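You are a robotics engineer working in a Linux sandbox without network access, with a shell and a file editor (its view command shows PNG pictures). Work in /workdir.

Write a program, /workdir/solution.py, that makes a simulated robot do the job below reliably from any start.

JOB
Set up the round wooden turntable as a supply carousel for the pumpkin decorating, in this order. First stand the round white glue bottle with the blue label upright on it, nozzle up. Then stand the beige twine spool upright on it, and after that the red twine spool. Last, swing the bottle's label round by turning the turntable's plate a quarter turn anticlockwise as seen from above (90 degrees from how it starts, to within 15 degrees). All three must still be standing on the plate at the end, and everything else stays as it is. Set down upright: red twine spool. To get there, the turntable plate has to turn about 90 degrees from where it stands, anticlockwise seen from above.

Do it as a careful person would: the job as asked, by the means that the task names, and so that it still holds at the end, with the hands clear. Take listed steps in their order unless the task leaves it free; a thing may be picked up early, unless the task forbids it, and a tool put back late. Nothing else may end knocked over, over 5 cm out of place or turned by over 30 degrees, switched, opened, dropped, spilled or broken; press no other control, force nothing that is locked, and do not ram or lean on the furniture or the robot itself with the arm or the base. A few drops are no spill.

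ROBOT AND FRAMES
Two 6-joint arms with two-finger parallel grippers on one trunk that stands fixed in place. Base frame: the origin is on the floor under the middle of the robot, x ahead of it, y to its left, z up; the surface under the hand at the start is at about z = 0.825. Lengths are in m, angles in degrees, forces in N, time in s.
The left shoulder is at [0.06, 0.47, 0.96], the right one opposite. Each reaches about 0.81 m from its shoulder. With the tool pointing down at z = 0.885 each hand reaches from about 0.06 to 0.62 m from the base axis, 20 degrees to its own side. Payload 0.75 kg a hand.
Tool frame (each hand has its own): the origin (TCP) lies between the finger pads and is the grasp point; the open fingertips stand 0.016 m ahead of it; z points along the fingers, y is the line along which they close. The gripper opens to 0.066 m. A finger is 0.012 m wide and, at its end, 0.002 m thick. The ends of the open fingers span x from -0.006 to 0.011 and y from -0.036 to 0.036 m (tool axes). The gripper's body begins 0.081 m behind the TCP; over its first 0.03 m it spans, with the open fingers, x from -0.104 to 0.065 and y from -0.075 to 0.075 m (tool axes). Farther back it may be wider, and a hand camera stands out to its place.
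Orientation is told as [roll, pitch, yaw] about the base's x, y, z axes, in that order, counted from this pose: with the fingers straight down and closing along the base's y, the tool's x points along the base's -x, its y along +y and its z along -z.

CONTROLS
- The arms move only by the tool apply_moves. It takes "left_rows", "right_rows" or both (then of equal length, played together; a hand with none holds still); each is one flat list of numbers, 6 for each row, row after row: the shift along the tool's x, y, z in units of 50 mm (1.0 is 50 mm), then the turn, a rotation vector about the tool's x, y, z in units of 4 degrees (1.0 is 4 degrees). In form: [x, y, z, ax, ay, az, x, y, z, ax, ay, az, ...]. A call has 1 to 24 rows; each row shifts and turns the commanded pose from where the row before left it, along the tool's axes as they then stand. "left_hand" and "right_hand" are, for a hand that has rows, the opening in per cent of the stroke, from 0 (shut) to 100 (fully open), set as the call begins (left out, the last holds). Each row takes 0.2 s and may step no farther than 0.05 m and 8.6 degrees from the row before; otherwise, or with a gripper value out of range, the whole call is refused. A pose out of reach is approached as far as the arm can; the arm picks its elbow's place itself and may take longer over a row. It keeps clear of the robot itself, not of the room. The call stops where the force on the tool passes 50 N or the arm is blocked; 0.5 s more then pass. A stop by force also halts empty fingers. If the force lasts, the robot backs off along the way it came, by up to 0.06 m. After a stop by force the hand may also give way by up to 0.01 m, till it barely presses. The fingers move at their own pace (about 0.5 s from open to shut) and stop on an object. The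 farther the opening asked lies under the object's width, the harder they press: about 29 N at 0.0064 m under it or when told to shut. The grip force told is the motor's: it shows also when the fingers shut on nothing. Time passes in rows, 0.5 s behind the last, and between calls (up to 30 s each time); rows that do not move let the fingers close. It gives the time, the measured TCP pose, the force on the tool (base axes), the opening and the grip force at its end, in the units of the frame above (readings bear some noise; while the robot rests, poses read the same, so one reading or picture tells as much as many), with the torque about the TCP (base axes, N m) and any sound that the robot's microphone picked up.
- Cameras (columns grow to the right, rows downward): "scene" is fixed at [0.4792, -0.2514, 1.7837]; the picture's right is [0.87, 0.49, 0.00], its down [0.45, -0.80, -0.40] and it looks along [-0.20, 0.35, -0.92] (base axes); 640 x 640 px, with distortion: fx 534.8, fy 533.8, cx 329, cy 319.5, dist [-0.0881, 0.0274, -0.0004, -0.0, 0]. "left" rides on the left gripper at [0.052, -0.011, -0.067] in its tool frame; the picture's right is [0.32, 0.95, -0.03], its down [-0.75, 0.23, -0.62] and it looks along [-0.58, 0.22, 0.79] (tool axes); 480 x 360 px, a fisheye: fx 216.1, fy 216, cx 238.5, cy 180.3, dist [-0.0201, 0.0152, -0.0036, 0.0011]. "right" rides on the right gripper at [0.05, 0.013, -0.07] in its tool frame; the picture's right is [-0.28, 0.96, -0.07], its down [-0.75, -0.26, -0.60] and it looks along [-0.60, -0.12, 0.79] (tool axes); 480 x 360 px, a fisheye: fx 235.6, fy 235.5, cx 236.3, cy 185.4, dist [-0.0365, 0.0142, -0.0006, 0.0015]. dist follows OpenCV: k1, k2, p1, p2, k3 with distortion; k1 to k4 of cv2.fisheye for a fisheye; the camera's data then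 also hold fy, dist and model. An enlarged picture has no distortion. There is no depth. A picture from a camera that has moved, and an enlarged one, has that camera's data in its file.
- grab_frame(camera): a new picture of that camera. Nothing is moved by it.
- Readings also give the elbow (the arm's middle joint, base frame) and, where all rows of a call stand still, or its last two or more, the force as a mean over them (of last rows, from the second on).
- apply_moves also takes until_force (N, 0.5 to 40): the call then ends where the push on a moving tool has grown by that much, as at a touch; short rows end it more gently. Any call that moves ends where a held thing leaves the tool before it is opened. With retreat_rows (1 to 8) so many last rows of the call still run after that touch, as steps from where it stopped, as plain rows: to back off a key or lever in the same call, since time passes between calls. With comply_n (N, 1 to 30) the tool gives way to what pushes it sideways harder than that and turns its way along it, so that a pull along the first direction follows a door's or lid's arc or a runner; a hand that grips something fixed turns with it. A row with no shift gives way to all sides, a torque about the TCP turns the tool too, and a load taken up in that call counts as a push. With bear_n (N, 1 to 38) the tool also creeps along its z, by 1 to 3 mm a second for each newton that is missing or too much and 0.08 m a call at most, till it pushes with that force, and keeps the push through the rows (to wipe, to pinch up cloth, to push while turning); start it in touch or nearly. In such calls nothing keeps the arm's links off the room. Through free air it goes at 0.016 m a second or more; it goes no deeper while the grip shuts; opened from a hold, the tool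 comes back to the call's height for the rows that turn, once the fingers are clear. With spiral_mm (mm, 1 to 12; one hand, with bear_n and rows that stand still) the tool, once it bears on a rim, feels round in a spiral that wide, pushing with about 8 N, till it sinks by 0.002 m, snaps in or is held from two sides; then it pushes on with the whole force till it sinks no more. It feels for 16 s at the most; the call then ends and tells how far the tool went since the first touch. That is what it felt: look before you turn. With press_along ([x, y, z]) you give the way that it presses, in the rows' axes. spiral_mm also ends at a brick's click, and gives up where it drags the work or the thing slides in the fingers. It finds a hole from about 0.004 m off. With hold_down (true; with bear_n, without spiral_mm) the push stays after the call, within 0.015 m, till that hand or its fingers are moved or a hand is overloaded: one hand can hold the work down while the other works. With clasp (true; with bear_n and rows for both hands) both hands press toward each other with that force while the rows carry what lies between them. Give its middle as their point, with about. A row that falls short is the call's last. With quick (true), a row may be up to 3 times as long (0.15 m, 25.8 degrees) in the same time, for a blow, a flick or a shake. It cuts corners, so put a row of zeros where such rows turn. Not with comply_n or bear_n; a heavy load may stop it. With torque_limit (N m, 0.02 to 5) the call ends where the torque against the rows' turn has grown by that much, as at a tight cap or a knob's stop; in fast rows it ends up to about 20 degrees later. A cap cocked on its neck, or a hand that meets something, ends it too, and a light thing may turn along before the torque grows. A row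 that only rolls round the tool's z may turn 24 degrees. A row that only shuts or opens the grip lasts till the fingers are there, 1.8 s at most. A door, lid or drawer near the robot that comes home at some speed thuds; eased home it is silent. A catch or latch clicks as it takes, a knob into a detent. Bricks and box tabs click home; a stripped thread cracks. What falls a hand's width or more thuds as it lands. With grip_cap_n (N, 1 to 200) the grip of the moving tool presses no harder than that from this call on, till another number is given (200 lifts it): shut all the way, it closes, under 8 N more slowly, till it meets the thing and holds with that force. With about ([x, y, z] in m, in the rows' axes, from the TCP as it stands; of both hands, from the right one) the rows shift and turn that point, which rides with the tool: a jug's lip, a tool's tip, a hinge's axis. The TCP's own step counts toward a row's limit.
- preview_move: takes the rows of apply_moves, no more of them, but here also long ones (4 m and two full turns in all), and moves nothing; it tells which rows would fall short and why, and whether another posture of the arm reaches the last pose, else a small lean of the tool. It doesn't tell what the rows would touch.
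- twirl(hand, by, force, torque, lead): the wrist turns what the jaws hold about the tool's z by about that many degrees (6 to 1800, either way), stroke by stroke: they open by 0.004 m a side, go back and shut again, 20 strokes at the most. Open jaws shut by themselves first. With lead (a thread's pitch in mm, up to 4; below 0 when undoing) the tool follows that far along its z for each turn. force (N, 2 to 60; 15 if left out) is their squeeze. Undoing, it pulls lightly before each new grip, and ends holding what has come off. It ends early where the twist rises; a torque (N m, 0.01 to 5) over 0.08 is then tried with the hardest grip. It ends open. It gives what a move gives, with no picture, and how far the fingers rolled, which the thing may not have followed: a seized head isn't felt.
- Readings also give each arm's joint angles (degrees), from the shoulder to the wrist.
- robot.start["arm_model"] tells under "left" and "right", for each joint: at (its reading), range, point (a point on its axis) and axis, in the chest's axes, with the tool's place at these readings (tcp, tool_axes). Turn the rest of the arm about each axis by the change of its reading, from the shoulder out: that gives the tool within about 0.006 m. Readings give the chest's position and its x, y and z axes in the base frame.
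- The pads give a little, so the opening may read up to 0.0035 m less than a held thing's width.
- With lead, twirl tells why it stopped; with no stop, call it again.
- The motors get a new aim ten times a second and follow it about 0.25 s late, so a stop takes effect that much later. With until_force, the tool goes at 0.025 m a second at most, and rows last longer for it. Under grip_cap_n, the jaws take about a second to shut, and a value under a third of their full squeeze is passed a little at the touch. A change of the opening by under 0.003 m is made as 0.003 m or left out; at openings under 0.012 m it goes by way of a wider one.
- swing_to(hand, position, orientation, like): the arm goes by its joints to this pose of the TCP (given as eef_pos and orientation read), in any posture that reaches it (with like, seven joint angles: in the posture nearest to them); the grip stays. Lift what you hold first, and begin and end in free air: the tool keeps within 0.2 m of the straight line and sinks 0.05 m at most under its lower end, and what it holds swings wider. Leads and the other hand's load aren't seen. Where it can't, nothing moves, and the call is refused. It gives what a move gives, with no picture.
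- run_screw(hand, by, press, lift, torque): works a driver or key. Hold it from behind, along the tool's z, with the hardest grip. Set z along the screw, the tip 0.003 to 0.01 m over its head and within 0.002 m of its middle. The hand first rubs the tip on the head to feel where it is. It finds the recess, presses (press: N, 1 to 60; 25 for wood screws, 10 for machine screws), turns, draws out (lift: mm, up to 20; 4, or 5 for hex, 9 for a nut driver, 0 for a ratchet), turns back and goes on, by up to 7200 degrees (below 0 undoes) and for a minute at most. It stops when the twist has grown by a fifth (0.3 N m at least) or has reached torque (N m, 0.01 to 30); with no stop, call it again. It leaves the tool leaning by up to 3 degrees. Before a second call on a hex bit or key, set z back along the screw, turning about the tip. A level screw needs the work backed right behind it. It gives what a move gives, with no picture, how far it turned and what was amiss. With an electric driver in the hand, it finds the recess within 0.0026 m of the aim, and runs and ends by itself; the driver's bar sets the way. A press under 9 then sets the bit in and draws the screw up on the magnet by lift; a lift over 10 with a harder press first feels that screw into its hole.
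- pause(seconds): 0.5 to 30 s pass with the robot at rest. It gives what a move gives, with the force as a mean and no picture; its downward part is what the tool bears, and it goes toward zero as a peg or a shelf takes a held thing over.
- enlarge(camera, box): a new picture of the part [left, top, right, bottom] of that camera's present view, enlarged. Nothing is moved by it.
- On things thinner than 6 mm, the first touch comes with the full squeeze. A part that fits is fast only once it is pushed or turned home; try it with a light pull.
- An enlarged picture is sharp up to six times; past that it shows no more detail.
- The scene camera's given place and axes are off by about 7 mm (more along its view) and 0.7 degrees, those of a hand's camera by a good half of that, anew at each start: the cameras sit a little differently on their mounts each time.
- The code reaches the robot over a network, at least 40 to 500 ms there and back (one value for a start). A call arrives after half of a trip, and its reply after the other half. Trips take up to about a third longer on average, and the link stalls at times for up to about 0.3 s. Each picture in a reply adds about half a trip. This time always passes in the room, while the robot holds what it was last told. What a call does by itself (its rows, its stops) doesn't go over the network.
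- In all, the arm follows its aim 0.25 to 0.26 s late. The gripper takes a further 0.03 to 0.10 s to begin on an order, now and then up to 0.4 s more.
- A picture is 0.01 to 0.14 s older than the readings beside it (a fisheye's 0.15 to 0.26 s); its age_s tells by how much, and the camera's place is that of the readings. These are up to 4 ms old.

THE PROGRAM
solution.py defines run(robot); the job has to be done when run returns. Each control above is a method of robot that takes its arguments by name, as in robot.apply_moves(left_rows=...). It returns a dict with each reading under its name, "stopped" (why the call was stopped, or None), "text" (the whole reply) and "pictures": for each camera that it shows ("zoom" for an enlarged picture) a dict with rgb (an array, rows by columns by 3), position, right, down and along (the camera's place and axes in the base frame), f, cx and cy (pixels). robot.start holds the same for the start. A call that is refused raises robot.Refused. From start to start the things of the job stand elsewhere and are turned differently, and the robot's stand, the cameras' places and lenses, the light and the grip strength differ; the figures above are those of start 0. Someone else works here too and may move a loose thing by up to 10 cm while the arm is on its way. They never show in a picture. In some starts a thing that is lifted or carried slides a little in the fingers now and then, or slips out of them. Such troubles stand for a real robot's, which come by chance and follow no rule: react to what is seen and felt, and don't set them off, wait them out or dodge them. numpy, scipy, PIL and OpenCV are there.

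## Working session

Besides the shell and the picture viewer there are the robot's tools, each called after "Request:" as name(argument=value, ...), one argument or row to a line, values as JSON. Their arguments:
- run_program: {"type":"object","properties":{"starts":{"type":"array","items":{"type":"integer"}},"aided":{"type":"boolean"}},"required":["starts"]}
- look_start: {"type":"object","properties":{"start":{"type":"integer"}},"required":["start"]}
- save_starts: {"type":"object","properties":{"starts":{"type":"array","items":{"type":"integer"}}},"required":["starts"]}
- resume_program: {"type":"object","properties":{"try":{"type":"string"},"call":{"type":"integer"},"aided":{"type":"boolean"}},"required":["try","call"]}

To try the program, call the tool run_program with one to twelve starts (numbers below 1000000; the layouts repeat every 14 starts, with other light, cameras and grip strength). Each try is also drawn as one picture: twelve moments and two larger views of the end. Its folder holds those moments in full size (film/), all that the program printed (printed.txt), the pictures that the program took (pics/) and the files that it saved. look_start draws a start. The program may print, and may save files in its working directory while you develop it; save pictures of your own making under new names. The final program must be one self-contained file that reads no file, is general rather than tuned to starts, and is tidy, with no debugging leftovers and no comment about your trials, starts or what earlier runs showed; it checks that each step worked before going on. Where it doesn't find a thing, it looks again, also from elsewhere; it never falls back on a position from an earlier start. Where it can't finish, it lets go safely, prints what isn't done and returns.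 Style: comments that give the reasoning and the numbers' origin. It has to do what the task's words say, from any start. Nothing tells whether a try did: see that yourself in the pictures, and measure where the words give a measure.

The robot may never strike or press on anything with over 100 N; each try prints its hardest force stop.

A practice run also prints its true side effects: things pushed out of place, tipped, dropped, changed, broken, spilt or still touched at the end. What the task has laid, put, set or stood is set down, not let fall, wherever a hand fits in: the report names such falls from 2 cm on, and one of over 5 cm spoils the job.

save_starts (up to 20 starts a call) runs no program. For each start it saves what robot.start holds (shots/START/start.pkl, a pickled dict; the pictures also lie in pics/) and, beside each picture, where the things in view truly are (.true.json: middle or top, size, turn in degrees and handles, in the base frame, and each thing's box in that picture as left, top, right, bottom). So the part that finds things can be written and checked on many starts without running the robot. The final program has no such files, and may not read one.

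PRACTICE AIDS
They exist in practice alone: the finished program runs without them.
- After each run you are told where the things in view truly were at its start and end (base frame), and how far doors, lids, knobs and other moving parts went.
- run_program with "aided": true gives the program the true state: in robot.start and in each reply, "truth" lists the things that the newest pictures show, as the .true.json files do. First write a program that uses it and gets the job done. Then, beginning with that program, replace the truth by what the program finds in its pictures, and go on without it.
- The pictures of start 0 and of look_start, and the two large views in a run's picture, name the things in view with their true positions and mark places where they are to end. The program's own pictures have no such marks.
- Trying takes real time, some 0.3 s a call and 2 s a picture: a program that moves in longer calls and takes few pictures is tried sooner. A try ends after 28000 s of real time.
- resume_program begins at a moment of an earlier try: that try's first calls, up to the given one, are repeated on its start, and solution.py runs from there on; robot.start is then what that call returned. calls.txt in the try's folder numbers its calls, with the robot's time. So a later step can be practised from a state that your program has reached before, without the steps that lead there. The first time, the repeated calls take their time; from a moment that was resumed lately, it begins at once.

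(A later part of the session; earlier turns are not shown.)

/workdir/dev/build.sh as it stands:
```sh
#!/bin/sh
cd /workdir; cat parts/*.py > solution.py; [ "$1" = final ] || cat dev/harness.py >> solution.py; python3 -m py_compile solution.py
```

```bash
cd /workdir && sed -n 251,430p parts/60_world.py; cat parts/70_plan.py
```

```text
        """The share of the thing's edges that the picture shows; None where too many are hidden."""
        (fitting,), (free,), (shown,) = self.match(view, thing, state[None], 0.003)
        return None if free <= in_view * (0.4 if thing is self.plate else 1) * shown else fitting / free

    def search(self, view, thing):
        """Among states drawn from the estimate, close in on those that match the picture best."""
        values, vectors = np.linalg.eigh(self.cov)
        best, roots = self.mean, (vectors * np.sqrt(np.maximum(values, 0))).T * 1.3
        for reach in (0.03, 0.015, 0.01, 0.006, 0.004, 0.002):
            states = np.vstack([self.mean, best, best + self.random.normal(size=(300, len(roots))) @ roots])
            leaders = states[np.argsort(-self.evidence(view, thing, states, reach))[:40]]
            best, roots = leaders[:10].mean(0), (leaders - leaders.mean(0)) / np.sqrt(len(leaders))
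        return best

    def trace(self, view, thing, state, reach):
        """Find the edges near where the state puts them.

        Each gives a point of the thing and the plane through the camera in which that point lies.
        """
        eye, (to_camera,), (radius,), (length,) = self.relative(view, thing, state[None])
        found = [(np.zeros((0, 3)),) * 2]
        for colour, points, normals, _, clear in self.edges(view, thing, state[None]):
            if colour == "hole" or clear.max() <= 0.2:
                continue
            points, normals = points[clear > 0.2], normals[clear > 0.2]
            pixel = np.linalg.norm(points, axis=1) / view.f  # a pixel's size at each point
            window = max(reach / np.median(pixel), reach / 0.0012)
            offsets = np.arange(-window - 3, window + 3.1, 0.5)
            across = points[:, None] + normals[:, None] * (pixel[:, None] * offsets)[..., None]
            pixels = view.pixels(across)
            image, inside, free = (view.sample(name, pixels) for name in (None, colour, "open"))
            # An edge is a sharp change of colour with the thing's own colour 3 px inside it.
            step = image[:, 7:-5] - image[:, 5:-7]
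            if colour == "pale":  # the soft slope of its shadow is taken out
                step -= (image[:, 12:] - image[:, :-12]) / 6
                strength = 0.25 * np.linalg.norm(step, axis=-1) ** 0.5 * inside[:, :-12]
                strength *= 1 - cv2.dilate(view.sample("blue", pixels), np.ones((1, 11)))[:, 6:-6]
            else:
                strength = np.linalg.norm(step, axis=-1) * np.maximum(inside[:, :-12] - inside[:, 12:], 0)
            strength *= free[:, :-12] * free[:, 12:] * np.exp(-0.5 * (offsets[6:-6] / window) ** 2)
            good = strength.max(1) > 0.018
            rays = unit(across[np.arange(len(points)), strength.argmax(1) + 6])
            planes = unit(normals - rays * dot(normals, rays)[:, None])
            # An edge is good to about 0.7 px, and the shapes are true to about 0.7 mm.
            error = np.hypot(0.7, 0.0007 / pixel) / view.f * (1.5 if colour == "pale" else 1)
            found.append((((points @ to_camera.T + eye) / [radius, radius, length])[good], (planes / error[:, None])[good]))
        return [np.concatenate(part) for part in zip(*found)]

    def adjust(self, state, misfit, tolerance=1.5, weight=1.0):
        """The mean and covariance that best join the estimate with new misfits (in units of their error)."""
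        known, step = np.linalg.inv(self.cov), 1e-5
        for _ in range(4):
            values = misfit(np.vstack([state, state + step * np.eye(len(state))]))
            slopes = (values[1:] - values[0]) / step
            trust = weight / (1 + (values[0] / tolerance) ** 2)  # stray edges count for little
            cov = np.linalg.inv(known + (slopes * trust) @ slopes.T)
            state = state - cov @ (slopes @ (trust * values[0]) + known @ (state - self.mean))
        return state, (cov + cov.T) / 2

    def settle(self, view, thing, state, least):
        """Refine the estimate by the thing's edges, starting from a state that nearly fits them."""

        def misfit(states):
            eye, to_camera, radius, length = self.relative(view, thing, states)
            sights = points * np.stack([radius, radius, length], axis=-1)[:, None] - eye[:, None]
            return dot(unit(sights) @ to_camera, planes)

        for reach in (0.006, 0.004, 0.0025):
            points, planes = self.trace(view, thing, state, reach)
            if len(points) < 8:
                return False
            # Neighbouring edge points err alike, so a thing counts as 15 independent ones at most.
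            state, cov = self.adjust(state, misfit, weight=min(1, 15 / len(points)))
        if (self.share(view, thing, state) or 0) < least:
            return False
        self.mean, self.cov = state, cov
        return True

    def update(self, view):
        """Refine the estimate by a picture; return the things that it shows about where they were."""
        return [thing for thing in [self.plate] + self.things
                if thing.support in ("table", "plate", view.camera) and self.share(view, thing, self.mean) is not None
                and self.settle(view, thing, self.search(view, thing), self.SEEN)]

    def grain(self, view):
        """The heading of the plate's straight grain (known but for half turns), if the picture shows it."""
        top, radius = self.plate_top()
        steps = np.linspace(-1, 1, 200)  # about 1.5 mm apart; the stripes are about 10 mm apart
        flat = np.stack(np.meshgrid(steps, steps, [0]), axis=-1)[:, :, 0]
        pixels = self.project(view, top + radius * flat)
        bare = (dot(flat, flat) < 1) & (view.sample("wood", pixels) * view.sample("open", pixels) > 0.5)
        bare = cv2.erode(np.uint8(bare), np.ones((15, 15)), borderValue=0) > 0
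        if bare.mean() < 0.12:
            return None
        shade = np.log(view.sample(None, pixels)[..., 2] + 0.05)  # blue is the last to be washed out
        stripes = cv2.GaussianBlur(shade, (0, 0), 1.0) - cv2.GaussianBlur(shade, (0, 0), 2.5)
        slopes = (cv2.Scharr(stripes, -1, 1, 0) + 1j * cv2.Scharr(stripes, -1, 0, 1))[bare]
        # Squaring makes opposite slopes agree; capping keeps a shadow's edge from outvoting the stripes.
        votes = slopes ** 2 / (np.abs(slopes) ** 2 + np.median(np.abs(slopes)) ** 2 + 1e-12)
        return np.angle(-votes.sum()) / 2 if np.abs(votes.sum()) > 0.5 * np.abs(votes).sum() else None

    # ---- finding things whose place is not known

    def find(self, view, thing):
        """Look for the thing all over the picture; where it is not found, the estimate stays as it was."""
        kept = self.mean.copy(), self.cov.copy(), thing.support, thing.lying
        found = self.find_plate(view) if thing is self.plate else self.plate.support and self.find_supply(view, thing)
        if not found:
            self.mean, self.cov, thing.support, thing.lying = kept
        return found

    def find_plate(self, view):
        """Look for a wood-coloured disc of about the turntable's size."""
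        wood = cv2.morphologyEx(np.uint8(view.maps["wood"] > 0.5), cv2.MORPH_CLOSE, np.ones((5, 5)))
        wood = cv2.morphologyEx(wood, cv2.MORPH_OPEN, np.ones((15, 15)))  # drops tape and the table's edge
        inner = cv2.erode(view.maps["open"], np.ones((9, 9)), borderValue=0)
        height, best = self.height("table") + 0.04, (0.3, None)
        for contour in cv2.findContours(wood, cv2.RETR_EXTERNAL, cv2.CHAIN_APPROX_NONE)[0]:
            pixels = contour[inner[contour[..., 1], contour[..., 0]] > 0].astype(float)
            points = self.on_plane(view, pixels, height)[:, :2]
            for _ in range(150 if len(points) > 100 else 0):
                three = points[self.random.choice(len(points), 3, replace=False)]
                *middle, _ = np.linalg.lstsq(np.c_[2 * three, np.ones(3)], dot(three, three), rcond=None)[0]
                radius = np.linalg.norm(three[0] - middle)
                on_rim = np.abs(np.linalg.norm(points - middle, axis=1) - radius) < 0.04 * radius
                covered = len(np.unique(heading_of(points[on_rim] - middle) // (5 * DEG))) / 72
                if 0.09 < radius < 0.26 and covered > best[0]:
                    best = covered, (middle, radius)
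        if best[1] is None:
            return False
        middle, radius = best[1]
        if self.plate.support is None:
            self.assume((self.plate, "size"), [radius, self.plate.guess[0, 1]], [0.05, self.plate.guess[1, 1]])
        self.rest(self.plate, "table", middle)
        return self.settle(view, self.plate, self.mean, self.FOUND)

    def find_supply(self, view, thing):
        """Try the thing standing and lying wherever its colour shows, and take the best match."""
        centre, _, plate_radius, _ = self.where(self.plate)
        radius, slender = self.part(self.mean, (thing, "size"))
        colour = view.maps["blue" if thing.patches else thing.colour] * view.maps["open"]
        pixels = np.argwhere(cv2.erode(colour, np.ones((3, 3))) > 0.5)[:, ::-1].astype(float)
        found = []
        for support, lying, away in itertools.product(("table", "plate"), (False, True), range(1 + bool(thing.patches))):
            places = self.on_plane(view, pixels, self.height(support) + radius * (1 if lying else slender / 2))
            places = np.unique((places[:, :2] / 0.008).round(), axis=0) * 0.008
            off = np.linalg.norm(places - centre[:2], axis=1)
            places = places[off < plate_radius if support == "plate" else (off > plate_radius) & (off < 0.55)]
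            if len(places):
                self.rest(thing, support, centre, 0.0 if lying else None)
                found.append((*self.try_at(view, thing, places, away * np.pi), support, lying))
        if not found:
            return False
        _, state, support, lying = max(found, key=lambda match: match[0])
        pose = self.part(state, (thing, "pose"))
        self.rest(thing, support, pose, pose[3] if lying else None, pose[5])
        return self.share(view, thing, state, in_view=0.65) is not None and self.settle(view, thing, state, self.FOUND)

    def try_at(self, view, thing, places, facing):
        """The best score and state, from these places, with the label about `facing` off the camera."""
        # A try is x, y, heading, roll, radius and slenderness.
        slots = np.r_[self.slots[thing, "pose"][[0, 1, 3, 5]], self.slots[thing, "size"]]
        headings = np.arange(0, 360, 12 if thing.patches else 25) * DEG if thing.lying else [0]
        rolls = facing + np.array([-55, 0, 55] if thing.patches else [0]) * DEG
        tries = self.random.permutation([[*place, *angles] for place, *angles in itertools.product(places, headings, rolls)])
        states = np.tile(self.mean, (min(len(tries), 5000), 1))
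        states[:, slots[:4]] = tries[:len(states)]
        states[:, slots[3]] += heading_of(self.relative(view, thing, states)[0])
        for reach in (0.012, 0.008, 0.006, 0.004, 0.003, 0.002, 0.002):
            unlikely = ((states[:, slots[4:]] - self.mean[slots[4:]]) / thing.guess[1]) ** 2
            scores = self.evidence(view, thing, states, reach) - unlikely.sum(1) / 2
            states = np.repeat(states[np.argsort(-scores)[:15]], 20, axis=0)
            steps = 0.35 * reach * np.array([1, 1, 20 * thing.lying, 70, 0.3, 70 * thing.guess[1, 1] / 0.3])
            states[1:, slots] += self.random.normal(size=(len(states) - 1, 6)) * steps
        return scores.max(), states[0]


# -------------------------------------------------------------------------------------- planning

def tight(margin, ample):
    """A cost for a margin: 0 where it is ample, 1 where it is used up, endless beyond."""
    return np.where(margin < 0, np.inf, ramp(margin, ample, 0) ** 2)


class Planner:
    """Chooses poses and paths by trying many against the arms' reach and the room around them."""

    CLUTTER = 0.04                        # the sprigs and rosettes that lie about are no higher
    DECK = np.array([0.14, 0.21, -0.12])  # the front corner of the robot's own deck, from a shoulder

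    def __init__(self, world):
        self.world, self.arms = world, list(world.arms.values())

    # ---- how good a posture is

    def room(self, arm, balls, floor, ignored, spin):
        """The least gap from each set of balls to anything else, with the plate turned on by `spin`."""
        world, centres = self.world, balls[..., :3]
        mirrored = np.stack([centres[..., 0], np.abs(centres[..., 1]), centres[..., 2]], axis=-1)
        gaps = [centres[..., 2] - world.height("table") - floor,
                (mirrored - np.abs(arm.chain.shoulder) - self.DECK).max(-1)]
        other = self.arms[1 - self.arms.index(arm)]
        gaps += [np.linalg.norm(centres - ball[:3], axis=-1) - 0.09 for ball in arm_balls(other.chain, other.joints)[2::4]]
        for thing in [world.plate] + world.things:
            if thing.support not in ("table", "plate") or thing in ignored:
                continue
            middle, axes, radius, length = world.where(thing)
            points = centres
            if thing.support == "plate":
                top = world.plate_top()[0]
                points = top + (centres - top) @ about(2, spin)
            points = (points - middle) @ axes
            for low, high, width in thing.parts:
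                out = np.hypot(points[..., 0], points[..., 1]) - width * radius
                along = np.abs(points[..., 2] - (low + high - 1) * length / 2) - (high - low) * length / 2
                gaps.append(np.where((out > 0) & (along > 0), np.hypot(out, along), np.maximum(out, along)))
        return (np.min(gaps, axis=0) - balls[..., 3]).min(-1)

    def gaps(self, arm, joints, ends, floor=0.0, gone=(), touched=(), spin=0.0):
        """The room round the arm and hand, and that round `ends` (fingers and load, in tool axes)."""
        place, axes = self.world.tool(arm.hand, joints)
        body = np.concatenate([posed(HAND_BALLS, place, axes), arm_balls(arm.chain, joints)[..., len(HAND_BALLS):, :]], axis=-2)
        return (self.room(arm, body, self.CLUTTER, gone, spin),
                self.room(arm, posed(ends, place, axes), floor, (*gone, *touched), spin))

    def ends(self, opening, thing=None, in_hand=None):
        """The fingers and what they hold, as balls in tool axes."""
        if thing is None:
            return finger_balls(opening)
        _, _, radius, length = self.world.where(thing)
        return np.vstack([finger_balls(opening), posed(thing.balls(radius, length), *(in_hand or self.world.in_hand(thing)))])

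    def rate(self, arm, place, axes, ends, spin=0.0, **scene):
        """Joints for a stack of poses, and a cost that grows near limits and obstacles."""
        joints, spare = self.world.joints_for(arm.hand, place, axes, np.zeros(6))
        # A straight wrist turns its two rolls wildly for small moves, and far rolls make long swings.
        cost = 2 * tight(spare, 15 * DEG) + tight(np.abs(joints[:, 4]), 25 * DEG) + joints ** 2 @ [0, 0, 0, 0.3, 0, 0.1]
        able = spare >= 0
        if able.any():
            body, tips = self.gaps(arm, joints[able], ends, spin=np.broadcast_to(spin, able.shape)[able], **scene)
            # The fingers are wedges and the things are round, so 2 mm of overlap only nudges a thing.
            cost[able] += 3 * tight(body, 0.035) + 4 * tight(tips + 0.002, 0.014)
        return joints, cost

    # ---- poses

    def rest_pose(self, arm, work):
        """Drawn in and turned aside from the scene camera's sight of the work."""
        heading = np.array([-25, 25]) * DEG
        place = arm.chain.shoulder + 0.24 * level(heading) + 0.14 * UP
        joints, _ = self.world.joints_for(arm.hand, place, leaning(heading, 0.0), np.zeros(6))
        return joints[np.linalg.norm(place - work, axis=1).argmax()]

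    def viewpoint(self, point):
        """An arm and its joints for a good look at the point."""
        options = []
        for arm in self.arms:
            tilt, distance = grid(np.arange(-10, 61, 10) * DEG, [0.22, 0.27, 0.32])
            axes = leaning(heading_of(point - arm.chain.shoulder), tilt)
            # The free part of the picture, above the fingers, looks this far off the tool's z.
            place = point - distance[:, None] * (axes @ [-0.14, 0, 1])
            joints, cost = self.rate(arm, place, axes, self.ends(STROKE) + [0, 0, 0, 0.03], floor=0.12)
            options += [(c, arm, q) for c, q in zip(cost + tilt ** 2 + 2 * distance, joints)]
        return self.cheapest(options, "no hand can look there")

    def grip(self, thing):
        """An arm and its tool's pose for a grip in which the thing can also be stood on the plate.

        Where there is none, any grip will do: the thing is then laid on the plate and gripped anew.
        """
        middle, axes, _, length = self.world.where(thing)
        # Gripped a little over its centre of mass, a thing hangs upright of itself. A spool is gripped
        # higher and from half above, which keeps the hand off the sprigs.
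        best_height, best_tilt = (0.03, 70 * DEG) if thing.patches else (0.16, 35 * DEG)
        picks = []
        for arm, tilt, height in itertools.product(self.arms, np.arange(10, 91, 5) * DEG, (-0.07, 0, 0.07)):
            round_it, aside = grid(np.arange(0, 360, 5 if thing.lying else 10) * DEG, [0, -0.003, 0.003])
            tool = leaning(round_it, tilt)
            # 2 mm short of the axis, the fingertips stay off the table beside a thing that lies.
            tcp = (best_height + height) * length * UP - 0.002 * tool[..., 2] + aside[:, None] * tool[..., 1]
            _, cost = self.rate(arm, middle + tcp @ axes.T, axes @ tool, self.ends(STROKE))
            cost += (tilt - best_tilt) ** 2 + 4 * abs(height) + 60 * np.abs(aside)
            n = cost.argmin()
            picks.append((cost[n], arm, tcp[n], tool[n]))
        options = []
        for cost, arm, tcp, tool in sorted(picks, key=lambda pick: pick[0]):
            if cost < min([np.inf] + [option[0] for option in options]):
                standing = self.spots(arm, thing, (-tcp @ tool * [1, 0, 1], tool.T), lying=False)
                options.append((cost + min(20, standing[0]), arm, middle + axes @ tcp, axes @ tool))
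        return self.cheapest(options, f"no hand can grip the {thing.name}")

    def spots(self, arm, thing, in_hand, lying):
        """The best way to put a held thing on the plate: cost, offset from its middle, axis, joints above."""
        top, plate_radius = self.world.plate_top()
        _, _, radius, length = self.world.where(thing)
        bearing, share, yaw = grid(np.arange(0, 360, 15) * DEG, [0.52, 0.35], np.arange(0, 360, 12) * DEG)
        offset = (share * plate_radius)[:, None] * level(bearing)
        if lying:  # with the side up that faces the hand
            axes = World.ON_ITS_SIDE @ about(0, yaw) @ about(2, -heading_of(-in_hand[1][2]))
        else:
            axes = about(2, yaw)
        tool = axes @ in_hand[1].T
        tcp = top + offset + (radius if lying else length / 2) * UP - tool @ in_hand[0]
        ends, scene = self.ends(STROKE, thing, in_hand), {"gone": [thing], "touched": [self.world.plate]}
        _, cost = self.rate(arm, tcp, tool, ends, **scene)
        above, cost_above = self.rate(arm, tcp + 0.05 * UP, tool, ends, **scene)
        _, cost_leaving = self.rate(arm, tcp - 0.06 * tool[..., 2], tool, self.ends(STROKE), **scene)
        cost += 0.3 * cost_above + 0.3 * np.minimum(cost_leaving, 10)
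        if lying:  # to be gripped again it should lie near the arm, with its top pointing away
            out = (top + offset - arm.chain.shoulder) * [1, 1, 0]
            cost += 10 * np.linalg.norm(out, axis=1) - dot(unit(out), axes[..., 2]) + 5 * share
        else:
            # The first goes to the far side, out of the arms' way; the others follow at thirds of the round.
            first = [heading_of(self.world.where(other)[0] - top) for other in self.world.things
                     if other.support == "plate" and other is not thing]
            shoulders = np.clip(top, *np.sort([each.chain.shoulder for each in self.arms], axis=0))
            cost += 1 - np.cos(3 * (bearing - first[0]) if first else bearing - heading_of(top - shoulders))
            cost += 6 * (0.52 - share)
        n = cost.argmin()
        return cost[n], offset[n], axes[n, :, 2], above[n]

    def spot(self, arm, thing):
        """Where and how to put down what the arm holds: upright if that can be done in this grip."""
        standing = self.spots(arm, thing, self.world.in_hand(thing), lying=False)
        option = standing if standing[0] < np.inf else self.spots(arm, thing, self.world.in_hand(thing), lying=True)
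        return self.cheapest([option], f"the {thing.name} cannot be brought onto the plate")

    def on_rim(self, bearing, axes):
        """The TCP that puts the fingertips on the plate, well inside its edge."""
        top, radius = self.world.plate_top()
        return top + (radius - 0.032) * level(bearing) - TIP * axes[..., 2]

    def stroke(self, angle):
        """An arm, a bearing on the plate, the tool's axes, and as much of the angle as goes in one stroke."""
        options = []
        for arm, part in itertools.product(self.arms, (1, 0.5)):
            bearing, tilt, roll = grid(np.arange(0, 360, 10) * DEG, np.array([0, 20, 35]) * DEG, np.array([0, -45, 45]) * DEG)
            halfway = self.on_rim(bearing + part * angle / 2, TOOL_DOWN)
            axes = leaning(heading_of(halfway - arm.chain.shoulder), tilt) @ about(2, roll)
            costs = [self.rate(arm, self.on_rim(bearing + spin, axes), axes, self.ends(0) + [0, 0, 0, 0.02],
                               spin=spin, floor=-0.02, touched=[self.world.plate])[1]
                     for spin in np.linspace(0, part * angle, 7)]
            cost = np.max(costs, axis=0) + (tilt - 20 * DEG) ** 2 + 2 * (1 - part)
            n = cost.argmin()
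            options.append((cost[n], arm, bearing[n], axes[n], part * angle))
        return self.cheapest(options, "no hand can turn the plate")

    @staticmethod
    def cheapest(options, complaint):
        cost, *choice = min(options, key=lambda option: option[0], default=[np.inf])
        if cost == np.inf:
            raise Setback(complaint)
        return choice

    def within_reach(self, arm, place, axes):
        """The pose, with the tool leaning outward by as little as it takes to reach that place."""
        hinge = np.cross(level(heading_of(place - arm.chain.shoulder)), UP)
        leant = turn(np.arange(0, 41, 2)[:, None] * DEG * hinge) @ axes
        _, spare = self.world.joints_for(arm.hand, place, leant, arm.joints)
        return place, leant[np.minimum(spare, 3 * DEG).argmax()]

    # ---- paths

    def through(self, arm, poses):
        """The joints for one pose after another."""
        path = [arm.joints]
        for place, axes in poses:
            joints, spare = self.world.joints_for(arm.hand, place, axes, path[-1])
            if spare < -1 * DEG:
                raise Setback(f"the {arm.hand} arm cannot reach that far")
            path.append(joints)
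        return path[1:]

    def route(self, arm, goal):
        """A path joint by joint, with the shoulder raised on the way by as much as keeps all clear."""
        ends, options = self.ends(arm.width, self.world.held_by(arm.hand)), []
        for lifts in itertools.product(np.array([0, 8, 16, 28]) * DEG, repeat=2):
            raised = [np.maximum(joints - [0, lift, 0, 0, 0, 0], arm.chain.range[:, 0])
                      for joints, lift in zip((arm.joints, goal), lifts)]
            corners = [arm.joints, *raised, goal]
            path = np.vstack([arm.joints] + [np.linspace(a, b, int(np.ceil(np.abs(b - a).max() / (4 * DEG))) + 1)[1:]
                                             for a, b in zip(corners, corners[1:])] + [goal])
            gap = np.minimum(*self.gaps(arm, path, ends, floor=self.CLUTTER))
            # 4 cm cover the tool's trailing; near its ends a path cannot have more room than they have.
            places = arm.chain.pose(path)[0]
            wanted = np.minimum(*(gap[end] + 0.2 * np.linalg.norm(places - places[end], axis=1) for end in (0, -1)))
            if gap.min() >= min(0.005, gap[0] - 0.002, gap[-1] - 0.002):
                options.append((100 * max(0, *(np.minimum(wanted, 0.04) - gap)) + sum(lifts), path[1:]))
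        return self.cheapest(options, f"the {arm.hand} arm has no free way")[0]
```

```bash
cd /workdir && cat parts/80_job.py; cat dev/lib.py
```

```text
# --------------------------------------------------------------------------------------- the job

class Job:
    """Looks, does the first step that is still open, and looks again, until nothing is left to do."""

    QUARTER, CLOSE_ENOUGH = 90 * DEG, 6 * DEG  # the task allows 15 degrees; the rest is for measuring
    MOST_ROUNDS = 30                           # eight are needed when nothing goes wrong

    def __init__(self, robot):
        self.robot = robot
        self.arms = {hand: Arm(robot, hand) for hand in HANDS}
        self.world = World(robot.start, self.arms)
        self.planner = Planner(self.world)
        self.parked = set()
        self.stood = set()  # what a hand has set down upright
        self.turned = 0.0   # the plate's angle since the start
        self.grain = None   # the grain's heading at the start, and where the plate then was

    def do(self):
        """Tell whether the job got done."""
        for _ in range(self.MOST_ROUNDS):
            try:
                if self.next_step():
                    return True
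            except Setback as setback:
                print(f"Setback: {setback}.")
                self.back_off()
        return False

    def next_step(self):
        """Do one step; return True if a look with the hands clear shows that none is left."""
        held = [thing for thing in self.world.things if thing.support in HANDS]
        if held:
            self.put_down(held[0])
            return False
        missing = self.overview()
        if self.waiting():
            if self.waiting()[0] in missing:
                raise Setback(f"the {self.waiting()[0].name} is nowhere to be seen")
            self.pick_up(self.waiting()[0])
        elif abs(self.QUARTER - self.turned) > self.CLOSE_ENOUGH:
            self.turn_plate(self.QUARTER - self.turned)
        else:
            self.park()
            return True
        return False

    def waiting(self):
        """The things, in their order, that do not stand on the plate as a hand has set them down."""
        return [thing for thing in self.world.things if thing not in self.stood]

    # ---- moving

    def travel(self, arm, joints):
        """Go there by a free way, while the other arm is parked."""
        self.park([other for other in self.arms.values() if other is not arm])
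        self.parked.discard(arm)
        self.swing(arm, joints)

    def swing(self, arm, joints):
        arm.follow(self.planner.route(arm, joints))
        arm.learn(joints)

    def park(self, arms=None):
        for arm in arms or self.arms.values():
            if arm not in self.parked:
                self.swing(arm, self.planner.rest_pose(arm, self.work_place()))
                if not arm.anchored:
                    arm.anchor()
                self.parked.add(arm)

    def line(self, arm, place, axes, within=0.002):
        """Go straight there, at 7.5 cm a second, and make up for what is missing; return what still is."""
        for _ in range(3):
            path = self.planner.through(arm, between(self.world.tool(arm.hand), (place, axes), 0.015, 4 * DEG))
            arm.follow(path)
            arm.learn(path[-1])
            missing = np.linalg.norm(self.world.tool(arm.hand)[0] - place)
            if missing < within:
                break
        return missing

    def shift(self, arm, step):
        """Move the tool roughly by this step."""
        place, axes = self.world.tool(arm.hand)
        self.line(arm, *self.planner.within_reach(arm, place + step, axes), within=0.015)

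    def lower_to_touch(self, arm, depth):
        """Sink in 4 mm steps until the readings stop following.

        Friction drowns a light touch in the force reading, but the arm is a spring of about
        0.7 N/mm: a command 4 to 8 mm under the touch presses with only a few newtons.
        """
        step, (start, axes) = 0.004, self.world.tool(arm.hand)
        heights = [start[2]]
        for sunk in np.arange(step, depth + step, step):
            arm.follow(self.planner.through(arm, [(start - sunk * UP, axes)]))
            heights.append(self.world.tool(arm.hand)[0][2])
            held_back = heights[-1] - (start[2] - sunk)
            if held_back > 2 * step or (held_back > step and heights[-2] - heights[-1] < 0.4 * step):
                return
        raise Setback(f"the {arm.hand} hand felt nothing under it")

    def back_off(self):
        """After a setback, let go of what is not properly held and get into free air."""
        for arm in self.arms.values():
            thing = self.world.held_by(arm.hand)
            if arm in self.parked:
                continue
            try:
                if thing:
                    arm.set_fingers(0)
                    if self.grips(arm, thing):
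                        self.shift(arm, 0.03 * UP)
                        continue
                    self.world.release(thing, "table")  # a first place to look for it
                elif 0.01 < arm.width < STROKE - 0.003:
                    arm.set_fingers(100)
                place, axes = self.world.tool(arm.hand)
                if place[2] < self.world.height("table") + 0.18:
                    self.shift(arm, 0.02 * UP - 0.06 * axes[:, 2])
                arm.set_fingers(100)
            except Setback as setback:
                print(f"Setback while backing off: {setback}.")

    # ---- looking

    def work_place(self):
        """The plate's middle or, until it is found, the spot that the scene camera looks at."""
        if self.world.plate.support:
            return self.world.plate_top()[0]
        eye, axes = camera_pose(self.robot.start["pictures"]["scene"])
        return eye + axes[:, 2] * (self.world.height("table") - eye[2]) / axes[2, 2]

    def scene_view(self, things=()):
        """A picture of the scene camera, enlarged to these things if any are given."""
        if not things:
            return self.world.view(self.robot.grab_frame(camera="scene")["pictures"]["scene"])
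        whole = View(self.robot.start["pictures"]["scene"])
        corners = np.array(list(itertools.product((-1, 1), (-1, 1), (-0.4, 0.4))))
        places = [self.world.where(thing) for thing in things]
        pixels = self.world.project(whole, np.vstack([middle + max(radius, 0.1) * corners for middle, _, radius, _ in places]))
        size = np.array(whole.image.shape[1::-1])
        side = min(np.ptp(pixels, axis=0).max(), *size)
        corner = np.clip((pixels.min(0) + pixels.max(0) - side) / 2, 0, size - side).astype(int)
        box = [*corner.tolist(), *(corner + int(side)).tolist()]
        return self.world.view(self.robot.enlarge(camera="scene", box=box)["pictures"]["zoom"])

    def hand_view(self, arm):
        arm.call("pause", seconds=0.5)  # a hand's picture is up to 0.26 s old, and the arm settles
        return self.world.view(self.robot.grab_frame(camera=arm.hand)["pictures"][arm.hand], arm.hand)

    def view_of(self, point):
        arm, joints = self.planner.viewpoint(point)
        self.travel(arm, joints)
        return self.hand_view(arm)

    def observe(self, view, wanted):
        """Refine the estimate; look all over the picture for wanted things that are not where they were."""
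        seen = self.world.update(view)
        return seen + [thing for thing in wanted if thing not in seen and self.world.find(view, thing)]

    def views(self, missing):
        """Ever more pictures: from above, where the missing things last were, and all around."""
        world = self.world
        if not world.plate.support:
            yield self.scene_view()
        if world.plate.support:
            yield self.scene_view([thing for thing in [world.plate] + world.things if thing.support])
            yield self.scene_view()
        for thing in [world.plate] + world.things:
            if thing in missing and (thing.support or thing is world.plate):
                with contextlib.suppress(Setback):
                    yield self.view_of(world.where(thing)[0] if thing.support else self.work_place())
        # 0.25 m from the plate's middle a picture takes in all that lies beside the plate on that side.
        for distance, count in ((0.25, 6), (0.5, 8)):
            for bearing in (0.25 + np.arange(count) / count) * 2 * np.pi:
                point = self.work_place() + distance * level(bearing)
                with contextlib.suppress(Setback):
                    yield self.view_of(point)

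    def overview(self):
        """See where everything is and how far the plate has turned; return what was not found."""
        world = self.world
        self.park()
        missing, grain_view = [world.plate] + world.things, None
        for thing in missing:
            world.loosen(thing, 0.002)
        for view in self.views(missing):
            for thing in set(self.observe(view, missing)) & set(missing):
                if thing is not world.plate:
                    missing.remove(thing)
                elif world.grain(view) is not None:
                    missing.remove(thing)
                    grain_view = view
            if not missing:
                break
        self.stood -= {thing for thing in world.things if thing in missing or thing.support != "plate" or thing.lying}
        grain = world.grain(grain_view) if grain_view else None
        if grain is None:
            raise Setback("the turntable's plate cannot be made out")
        # If the whole turntable has been put elsewhere, its plate has not turned on its foot by that.
        if self.grain is None or np.linalg.norm((world.plate_top()[0] - self.grain[1])[:2]) > 0.04:
            self.grain = grain - self.turned, world.plate_top()[0]
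        self.turned += wrap(grain - self.grain[0] - self.turned, np.pi)
        return missing

    def watch(self, arm, thing):
        """Measure anew, by the hand's camera, the thing that it is about to touch."""
        before = self.world.where(thing)[0]
        self.world.loosen(thing, 0.004)
        if thing not in self.observe(self.hand_view(arm), [thing]):
            raise Setback(f"the {thing.name} is not where it was")
        if np.linalg.norm(self.world.where(thing)[0] - before) > 0.025:
            raise Setback(f"the {thing.name} has been moved")

    def grips(self, arm, thing):
        """Whether the fingers stand at about the thing's width; pads and twine give by some millimetres."""
        return -0.014 < arm.width - 2 * self.world.where(thing)[2] < 0.007

    def check_hold(self, arm, thing):
        """See that the thing is still in the fingers, and how it has slid or swung in them."""
        view = self.hand_view(arm)
        if not self.grips(arm, thing):
            raise Setback(f"the {thing.name} has slipped out")
        for shift in (0.005, 0.015):
            self.world.loosen(thing, shift)
            if thing in self.world.update(view):
                break

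    # ---- the steps

    def pick_up(self, thing):
        world = self.world
        # One picture of both the thing and the plate ties the hand's errors and the table's height down.
        self.observe(self.view_of(0.65 * world.where(thing)[0] + 0.35 * world.plate_top()[0]), [thing])
        arm, tcp, tool = self.planner.grip(thing)
        middle, axes, _, _ = world.where(thing)
        way_out = unit(axes[:, 2] * (axes[:, 2] @ tool[:, 2]) - tool[:, 2]) if thing.lying else -tool[:, 2]

        def pose(back):
            middle_now, axes_now, _, _ = world.where(thing)
            change = aligning(axes[:, 2], axes_now[:, 2])
            return self.planner.within_reach(arm, middle_now + change @ (tcp - middle + back * way_out), change @ tool)

        self.travel(arm, world.joints_for(arm.hand, *pose(0.1), np.zeros(6))[0])
        # At 5.5 cm the fingertips are still just short of the thing.
        for back in (0.055, 0):
            self.watch(arm, thing)
            if self.line(arm, *pose(back)) > 0.006:
                raise Setback(f"the fingers do not get round the {thing.name}")
        self.watch(arm, thing)
        arm.set_fingers(0)
        if not self.grips(arm, thing):
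            raise Setback(f"the fingers missed the {thing.name}")
        # A thing that lay swings its foot down as it is turned up, so it needs more height.
        lift = 0.12 if thing.lying else 0.08
        world.hold(thing, arm.hand)
        self.shift(arm, lift * UP)

    def put_down(self, thing):
        world, arm = self.world, self.arms[thing.support]
        self.check_hold(arm, thing)
        offset, axis, above = self.planner.spot(arm, thing)
        upright, planned = axis[2] > 0.5, world.plate_top()[0]
        self.travel(arm, above)
        self.observe(self.scene_view(), [world.plate])
        if np.linalg.norm(world.plate_top()[0] - planned) > 0.025:
            raise Setback("the turntable has been moved")
        self.check_hold(arm, thing)
        (tcp, tool), (middle, axes, radius, length) = world.tool(arm.hand), world.where(thing)
        change = aligning(axes[:, 2], axis)
        goal = world.plate_top()[0] + offset + ((length / 2 if upright else radius) + 0.016) * UP
        self.line(arm, goal + change @ (tcp - middle), change @ tool, within=0.004)
        self.lower_to_touch(arm, 0.045)
        self.check_hold(arm, thing)
        # The bottle, which tips first, stands up again from about 15 degrees.
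        if world.where(thing)[1][:, 2] @ axis < np.cos(7 * DEG):
            raise Setback(f"the {thing.name} has swung in the fingers")
        arm.set_fingers(100)
        world.release(thing, "plate")
        if upright:
            self.stood.add(thing)
        self.shift(arm, 0.01 * UP - 0.07 * world.tool(arm.hand)[1][:, 2])

    def turn_plate(self, angle):
        """Press the shut fingertips lightly on the plate near its edge, and lead it round."""
        world = self.world
        arm, bearing, axes, angle = self.planner.stroke(angle)
        above = self.planner.within_reach(arm, self.planner.on_rim(bearing, axes) + 0.07 * UP, axes)
        self.travel(arm, world.joints_for(arm.hand, *above, np.zeros(6))[0])
        world.update(self.hand_view(arm))
        arm.set_fingers(0)
        self.line(arm, self.planner.on_rim(bearing, axes) + 0.016 * UP, axes, within=0.004)
        self.lower_to_touch(arm, 0.04)
        # The plate does not coast at 15 degrees a second. Its height is taken anew for each part of the
        # arc, so that the command stays 7 mm (about 5 N) under it.
        parts = int(abs(angle) / (15 * DEG)) + 1
        for part in np.linspace(0, angle, 5 * parts + 1)[1:].reshape(parts, 5):
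            places = self.planner.on_rim(bearing + part, axes)
            places[:, 2] = world.tool(arm.hand)[0][2] - 0.007
            arm.follow(self.planner.through(arm, [(place, axes) for place in places]))
            world.spin(angle / parts)
            self.turned += angle / parts
        self.shift(arm, 0.07 * UP)
        arm.set_fingers(100)

    def give_up(self):
        """Put down what is still held, get clear, and tell what is not done."""
        for arm in self.arms.values():
            with contextlib.suppress(Setback):
                if self.world.held_by(arm.hand):
                    self.lower_to_touch(arm, 0.3)
                    arm.set_fingers(100)
                    self.world.release(self.world.held_by(arm.hand), "table")
                    self.back_off()
                self.park([arm])
        for thing in self.waiting():
            print(f"Not done: the {thing.name} has not been seen standing on the turntable.")
        if abs(self.QUARTER - self.turned) > self.CLOSE_ENOUGH:
            print(f"Not done: the plate is turned by {self.turned / DEG:.0f} of 90 degrees.")


def run(robot):
    job = Job(robot)
    if job.do():
        print(f"Done: all three stand on the plate, which is turned by {job.turned / DEG:.0f} degrees.")
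    else:
        job.give_up()
import glob,pickle,json,sys,time,os
for _f in sorted(glob.glob('/workdir/parts/*.py')): exec(compile(open(_f).read(),_f,'exec'))
np.set_printoptions(precision=1,suppress=True,linewidth=190)
NAMES={'turntable':'turntable','glue bottle':'craft glue bottle','beige spool':'jute twine spool','red spool':'red twine spool'}
class FakeRobot:
    Refused=KeyError
    def __init__(s,st): s.start=st
def load(i):
    st=pickle.load(open(f'/workdir/shots/{i}/start.pkl','rb')); T={}
    for c in ['scene','left','right']:
        for t in json.load(open(f'/workdir/shots/{i%14}/pics/000_{c}.true.json'))['things']: T.setdefault(t['name'],t)
    r=FakeRobot(st); arms={h:Arm(r,h) for h in HANDS}
    return st,T,World(st,arms)
def draw(w,v,tag='',state=None):
    im=np.ascontiguousarray(np.uint8(np.clip(v.image[:,:,::-1]*215,0,255))); im[...,0]=np.where(v.maps['open']<.5,np.maximum(im[...,0],110),im[...,0])
    st=(w.mean if state is None else state)[None]
    for t in [w.plate]+w.things:
        if t.support is None: continue
        for c,p,n,s,cl in w.edges(v,t,st):
            for u in v.pixels(p[cl>.2]): cv2.circle(im,tuple(np.int32(u*8)),10,(0,255,0) if c!='blue' else (0,200,255),-1,cv2.LINE_AA,3)
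    cv2.putText(im,tag,(5,20),0,.6,(0,0,255),2); return im
def errs(w,T):
    o=[]
    for t in [w.plate]+w.things:
        if t.support is None: o.append(t.name[:3]+' LOST'); continue
        m,a,r,l=w.where(t); tt=T[NAMES[t.name]]
        if t is w.plate: o.append(f"pl{(m+UP*l/2-tt['top'])*1000} R{r/(tt['size'][0]/2**.5):.3f}")
        else: o.append(f"{t.name[:3]}{(m-tt['centre'])[:2]*1000}{'L' if t.lying else 'S'} r{r/(sum(tt['size'][:2])/4):.2f} l{l/tt['size'][2]:.2f}"+(f" h{wrap(heading_of(a[:,2])-(tt['yaw']+90)*DEG)/DEG:.0f} ro{wrap(w.part(w.mean,(t,'pose'))[5])/DEG:.0f}" if t.lying else ''))
    return ' '.join(o)
def scores(w,v):
    o=[]
    for t in [w.plate]+w.things:
        if t.support is None: o.append('-'); continue
        (a,),(b,),(c,)=w.match(v,t,w.mean[None],.003); o.append(f'{a/max(b,.01):.2f}/{b/max(c,1):.1f}')
    return ' '.join(o)
def montage(ims,n,path,size=None):
    size=size or ims[0].shape[1::-1]; ims=[cv2.resize(i,size,interpolation=cv2.INTER_AREA) for i in ims]
    while len(ims)%n: ims.append(ims[0]*0)
    cv2.imwrite(path,np.vstack([np.hstack(ims[k:k+n]) for k in range(0,len(ims),n)]))
```

View /workdir/start0/pics/000_scene.png

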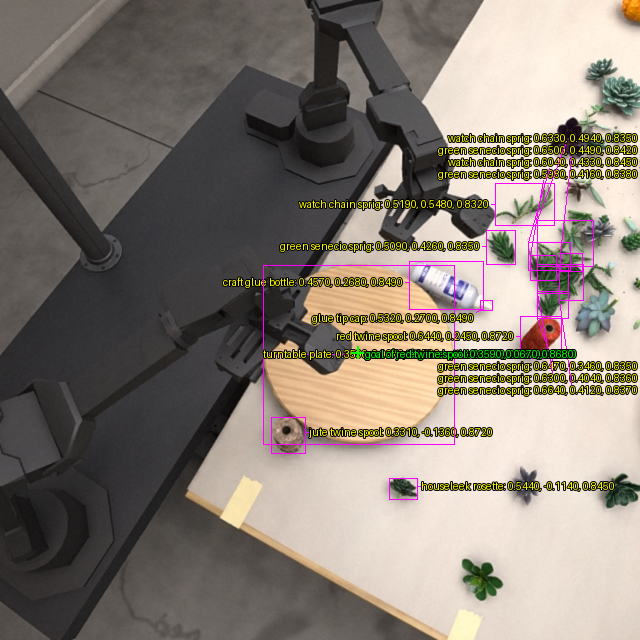

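```bash
cd /workdir && dev/build.sh && echo ok
```

```text
ok
```

Request:
run_program(
  starts=[0],
  aided=true,
)

```text
start 0: the program ran to its end; ended at 314 s after 199 calls; force stops 0; side effects: none; picture: runs/009_start0/film.png
truly, at the start (base frame, m): craft glue bottle middle [0.457, 0.268, 0.849], turned -89.0 degrees; turntable top [0.359, 0.067, 0.868], turned 19.0 degrees; jute twine spool middle [0.331, -0.136, 0.872], turned -45.0 degrees; red twine spool middle [0.644, 0.245, 0.872], turned 83.0 degrees; turntable plate middle [0.359, 0.067, 0.858], turned to 0.0 degrees (shut 0.0, open 360.0); glue tip cap middle [0.532, 0.27, 0.849], turned -89.0 degrees; green senecio sprig middle [0.509, 0.426, 0.835], turned -85.0 degrees; houseleek rosette middle [0.544, -0.114, 0.845], turned -95.0 degrees; green senecio sprig middle [0.598, 0.416, 0.838], turned -89.0 degrees; green senecio sprig middle [0.647, 0.346, 0.835], turned -74.0 degrees; watch chain sprig middle [0.604, 0.433, 0.845], turned -88.0 degrees; green senecio sprig middle [0.63, 0.404, 0.836], turned -89.0 degrees; green senecio sprig middle [0.664, 0.412, 0.837], turned -89.0 degrees; green senecio sprig middle [0.65, 0.449, 0.842], turned -89.0 degrees; watch chain sprig middle [0.519, 0.548, 0.832], turned -120.0 degrees; watch chain sprig middle [0.633, 0.494, 0.835], turned -88.0 degrees
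truly, at the end (base frame, m): craft glue bottle middle [0.368, 0.156, 0.948], turned -46.0 degrees; turntable top [0.359, 0.067, 0.868], turned 104.0 degrees; jute twine spool middle [0.431, 0.016, 0.915], turned 50.0 degrees; red twine spool middle [0.282, 0.034, 0.915], turned 139.0 degrees; turntable plate middle [0.359, 0.067, 0.858], turned to 85.1 degrees (shut 0.0, open 360.0); watch chain sprig middle [0.519, 0.548, 0.832], turned -120.0 degrees; green senecio sprig middle [0.509, 0.426, 0.835], turned -85.0 degrees; purple aeonium rosette middle [0.546, 0.756, 0.854], turned -89.0 degrees; glue tip cap middle [0.368, 0.156, 1.024], turned -46.0 degrees; bronze graptosedum sprig middle [0.624, 0.653, 0.849], turned -89.0 degrees; watch chain sprig middle [0.604, 0.433, 0.845], turned -88.0 degrees; green senecio sprig middle [0.598, 0.416, 0.838], turned -89.0 degrees; watch chain sprig middle [0.633, 0.494, 0.835], turned -88.0 degrees; finger jade sprig middle [0.642, 0.575, 0.837], turned -89.0 degrees; pink sedum tip middle [0.635, 0.512, 0.84], turned -89.0 degrees
truly, parts that move: turntable plate turns from 0 (shut) to 360 (open) degrees: 0 at the start, -0.2 to 85.1 on the way, 85.1 at the end
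Done: all three stand on the plate, which is turned by 86 degrees.
```

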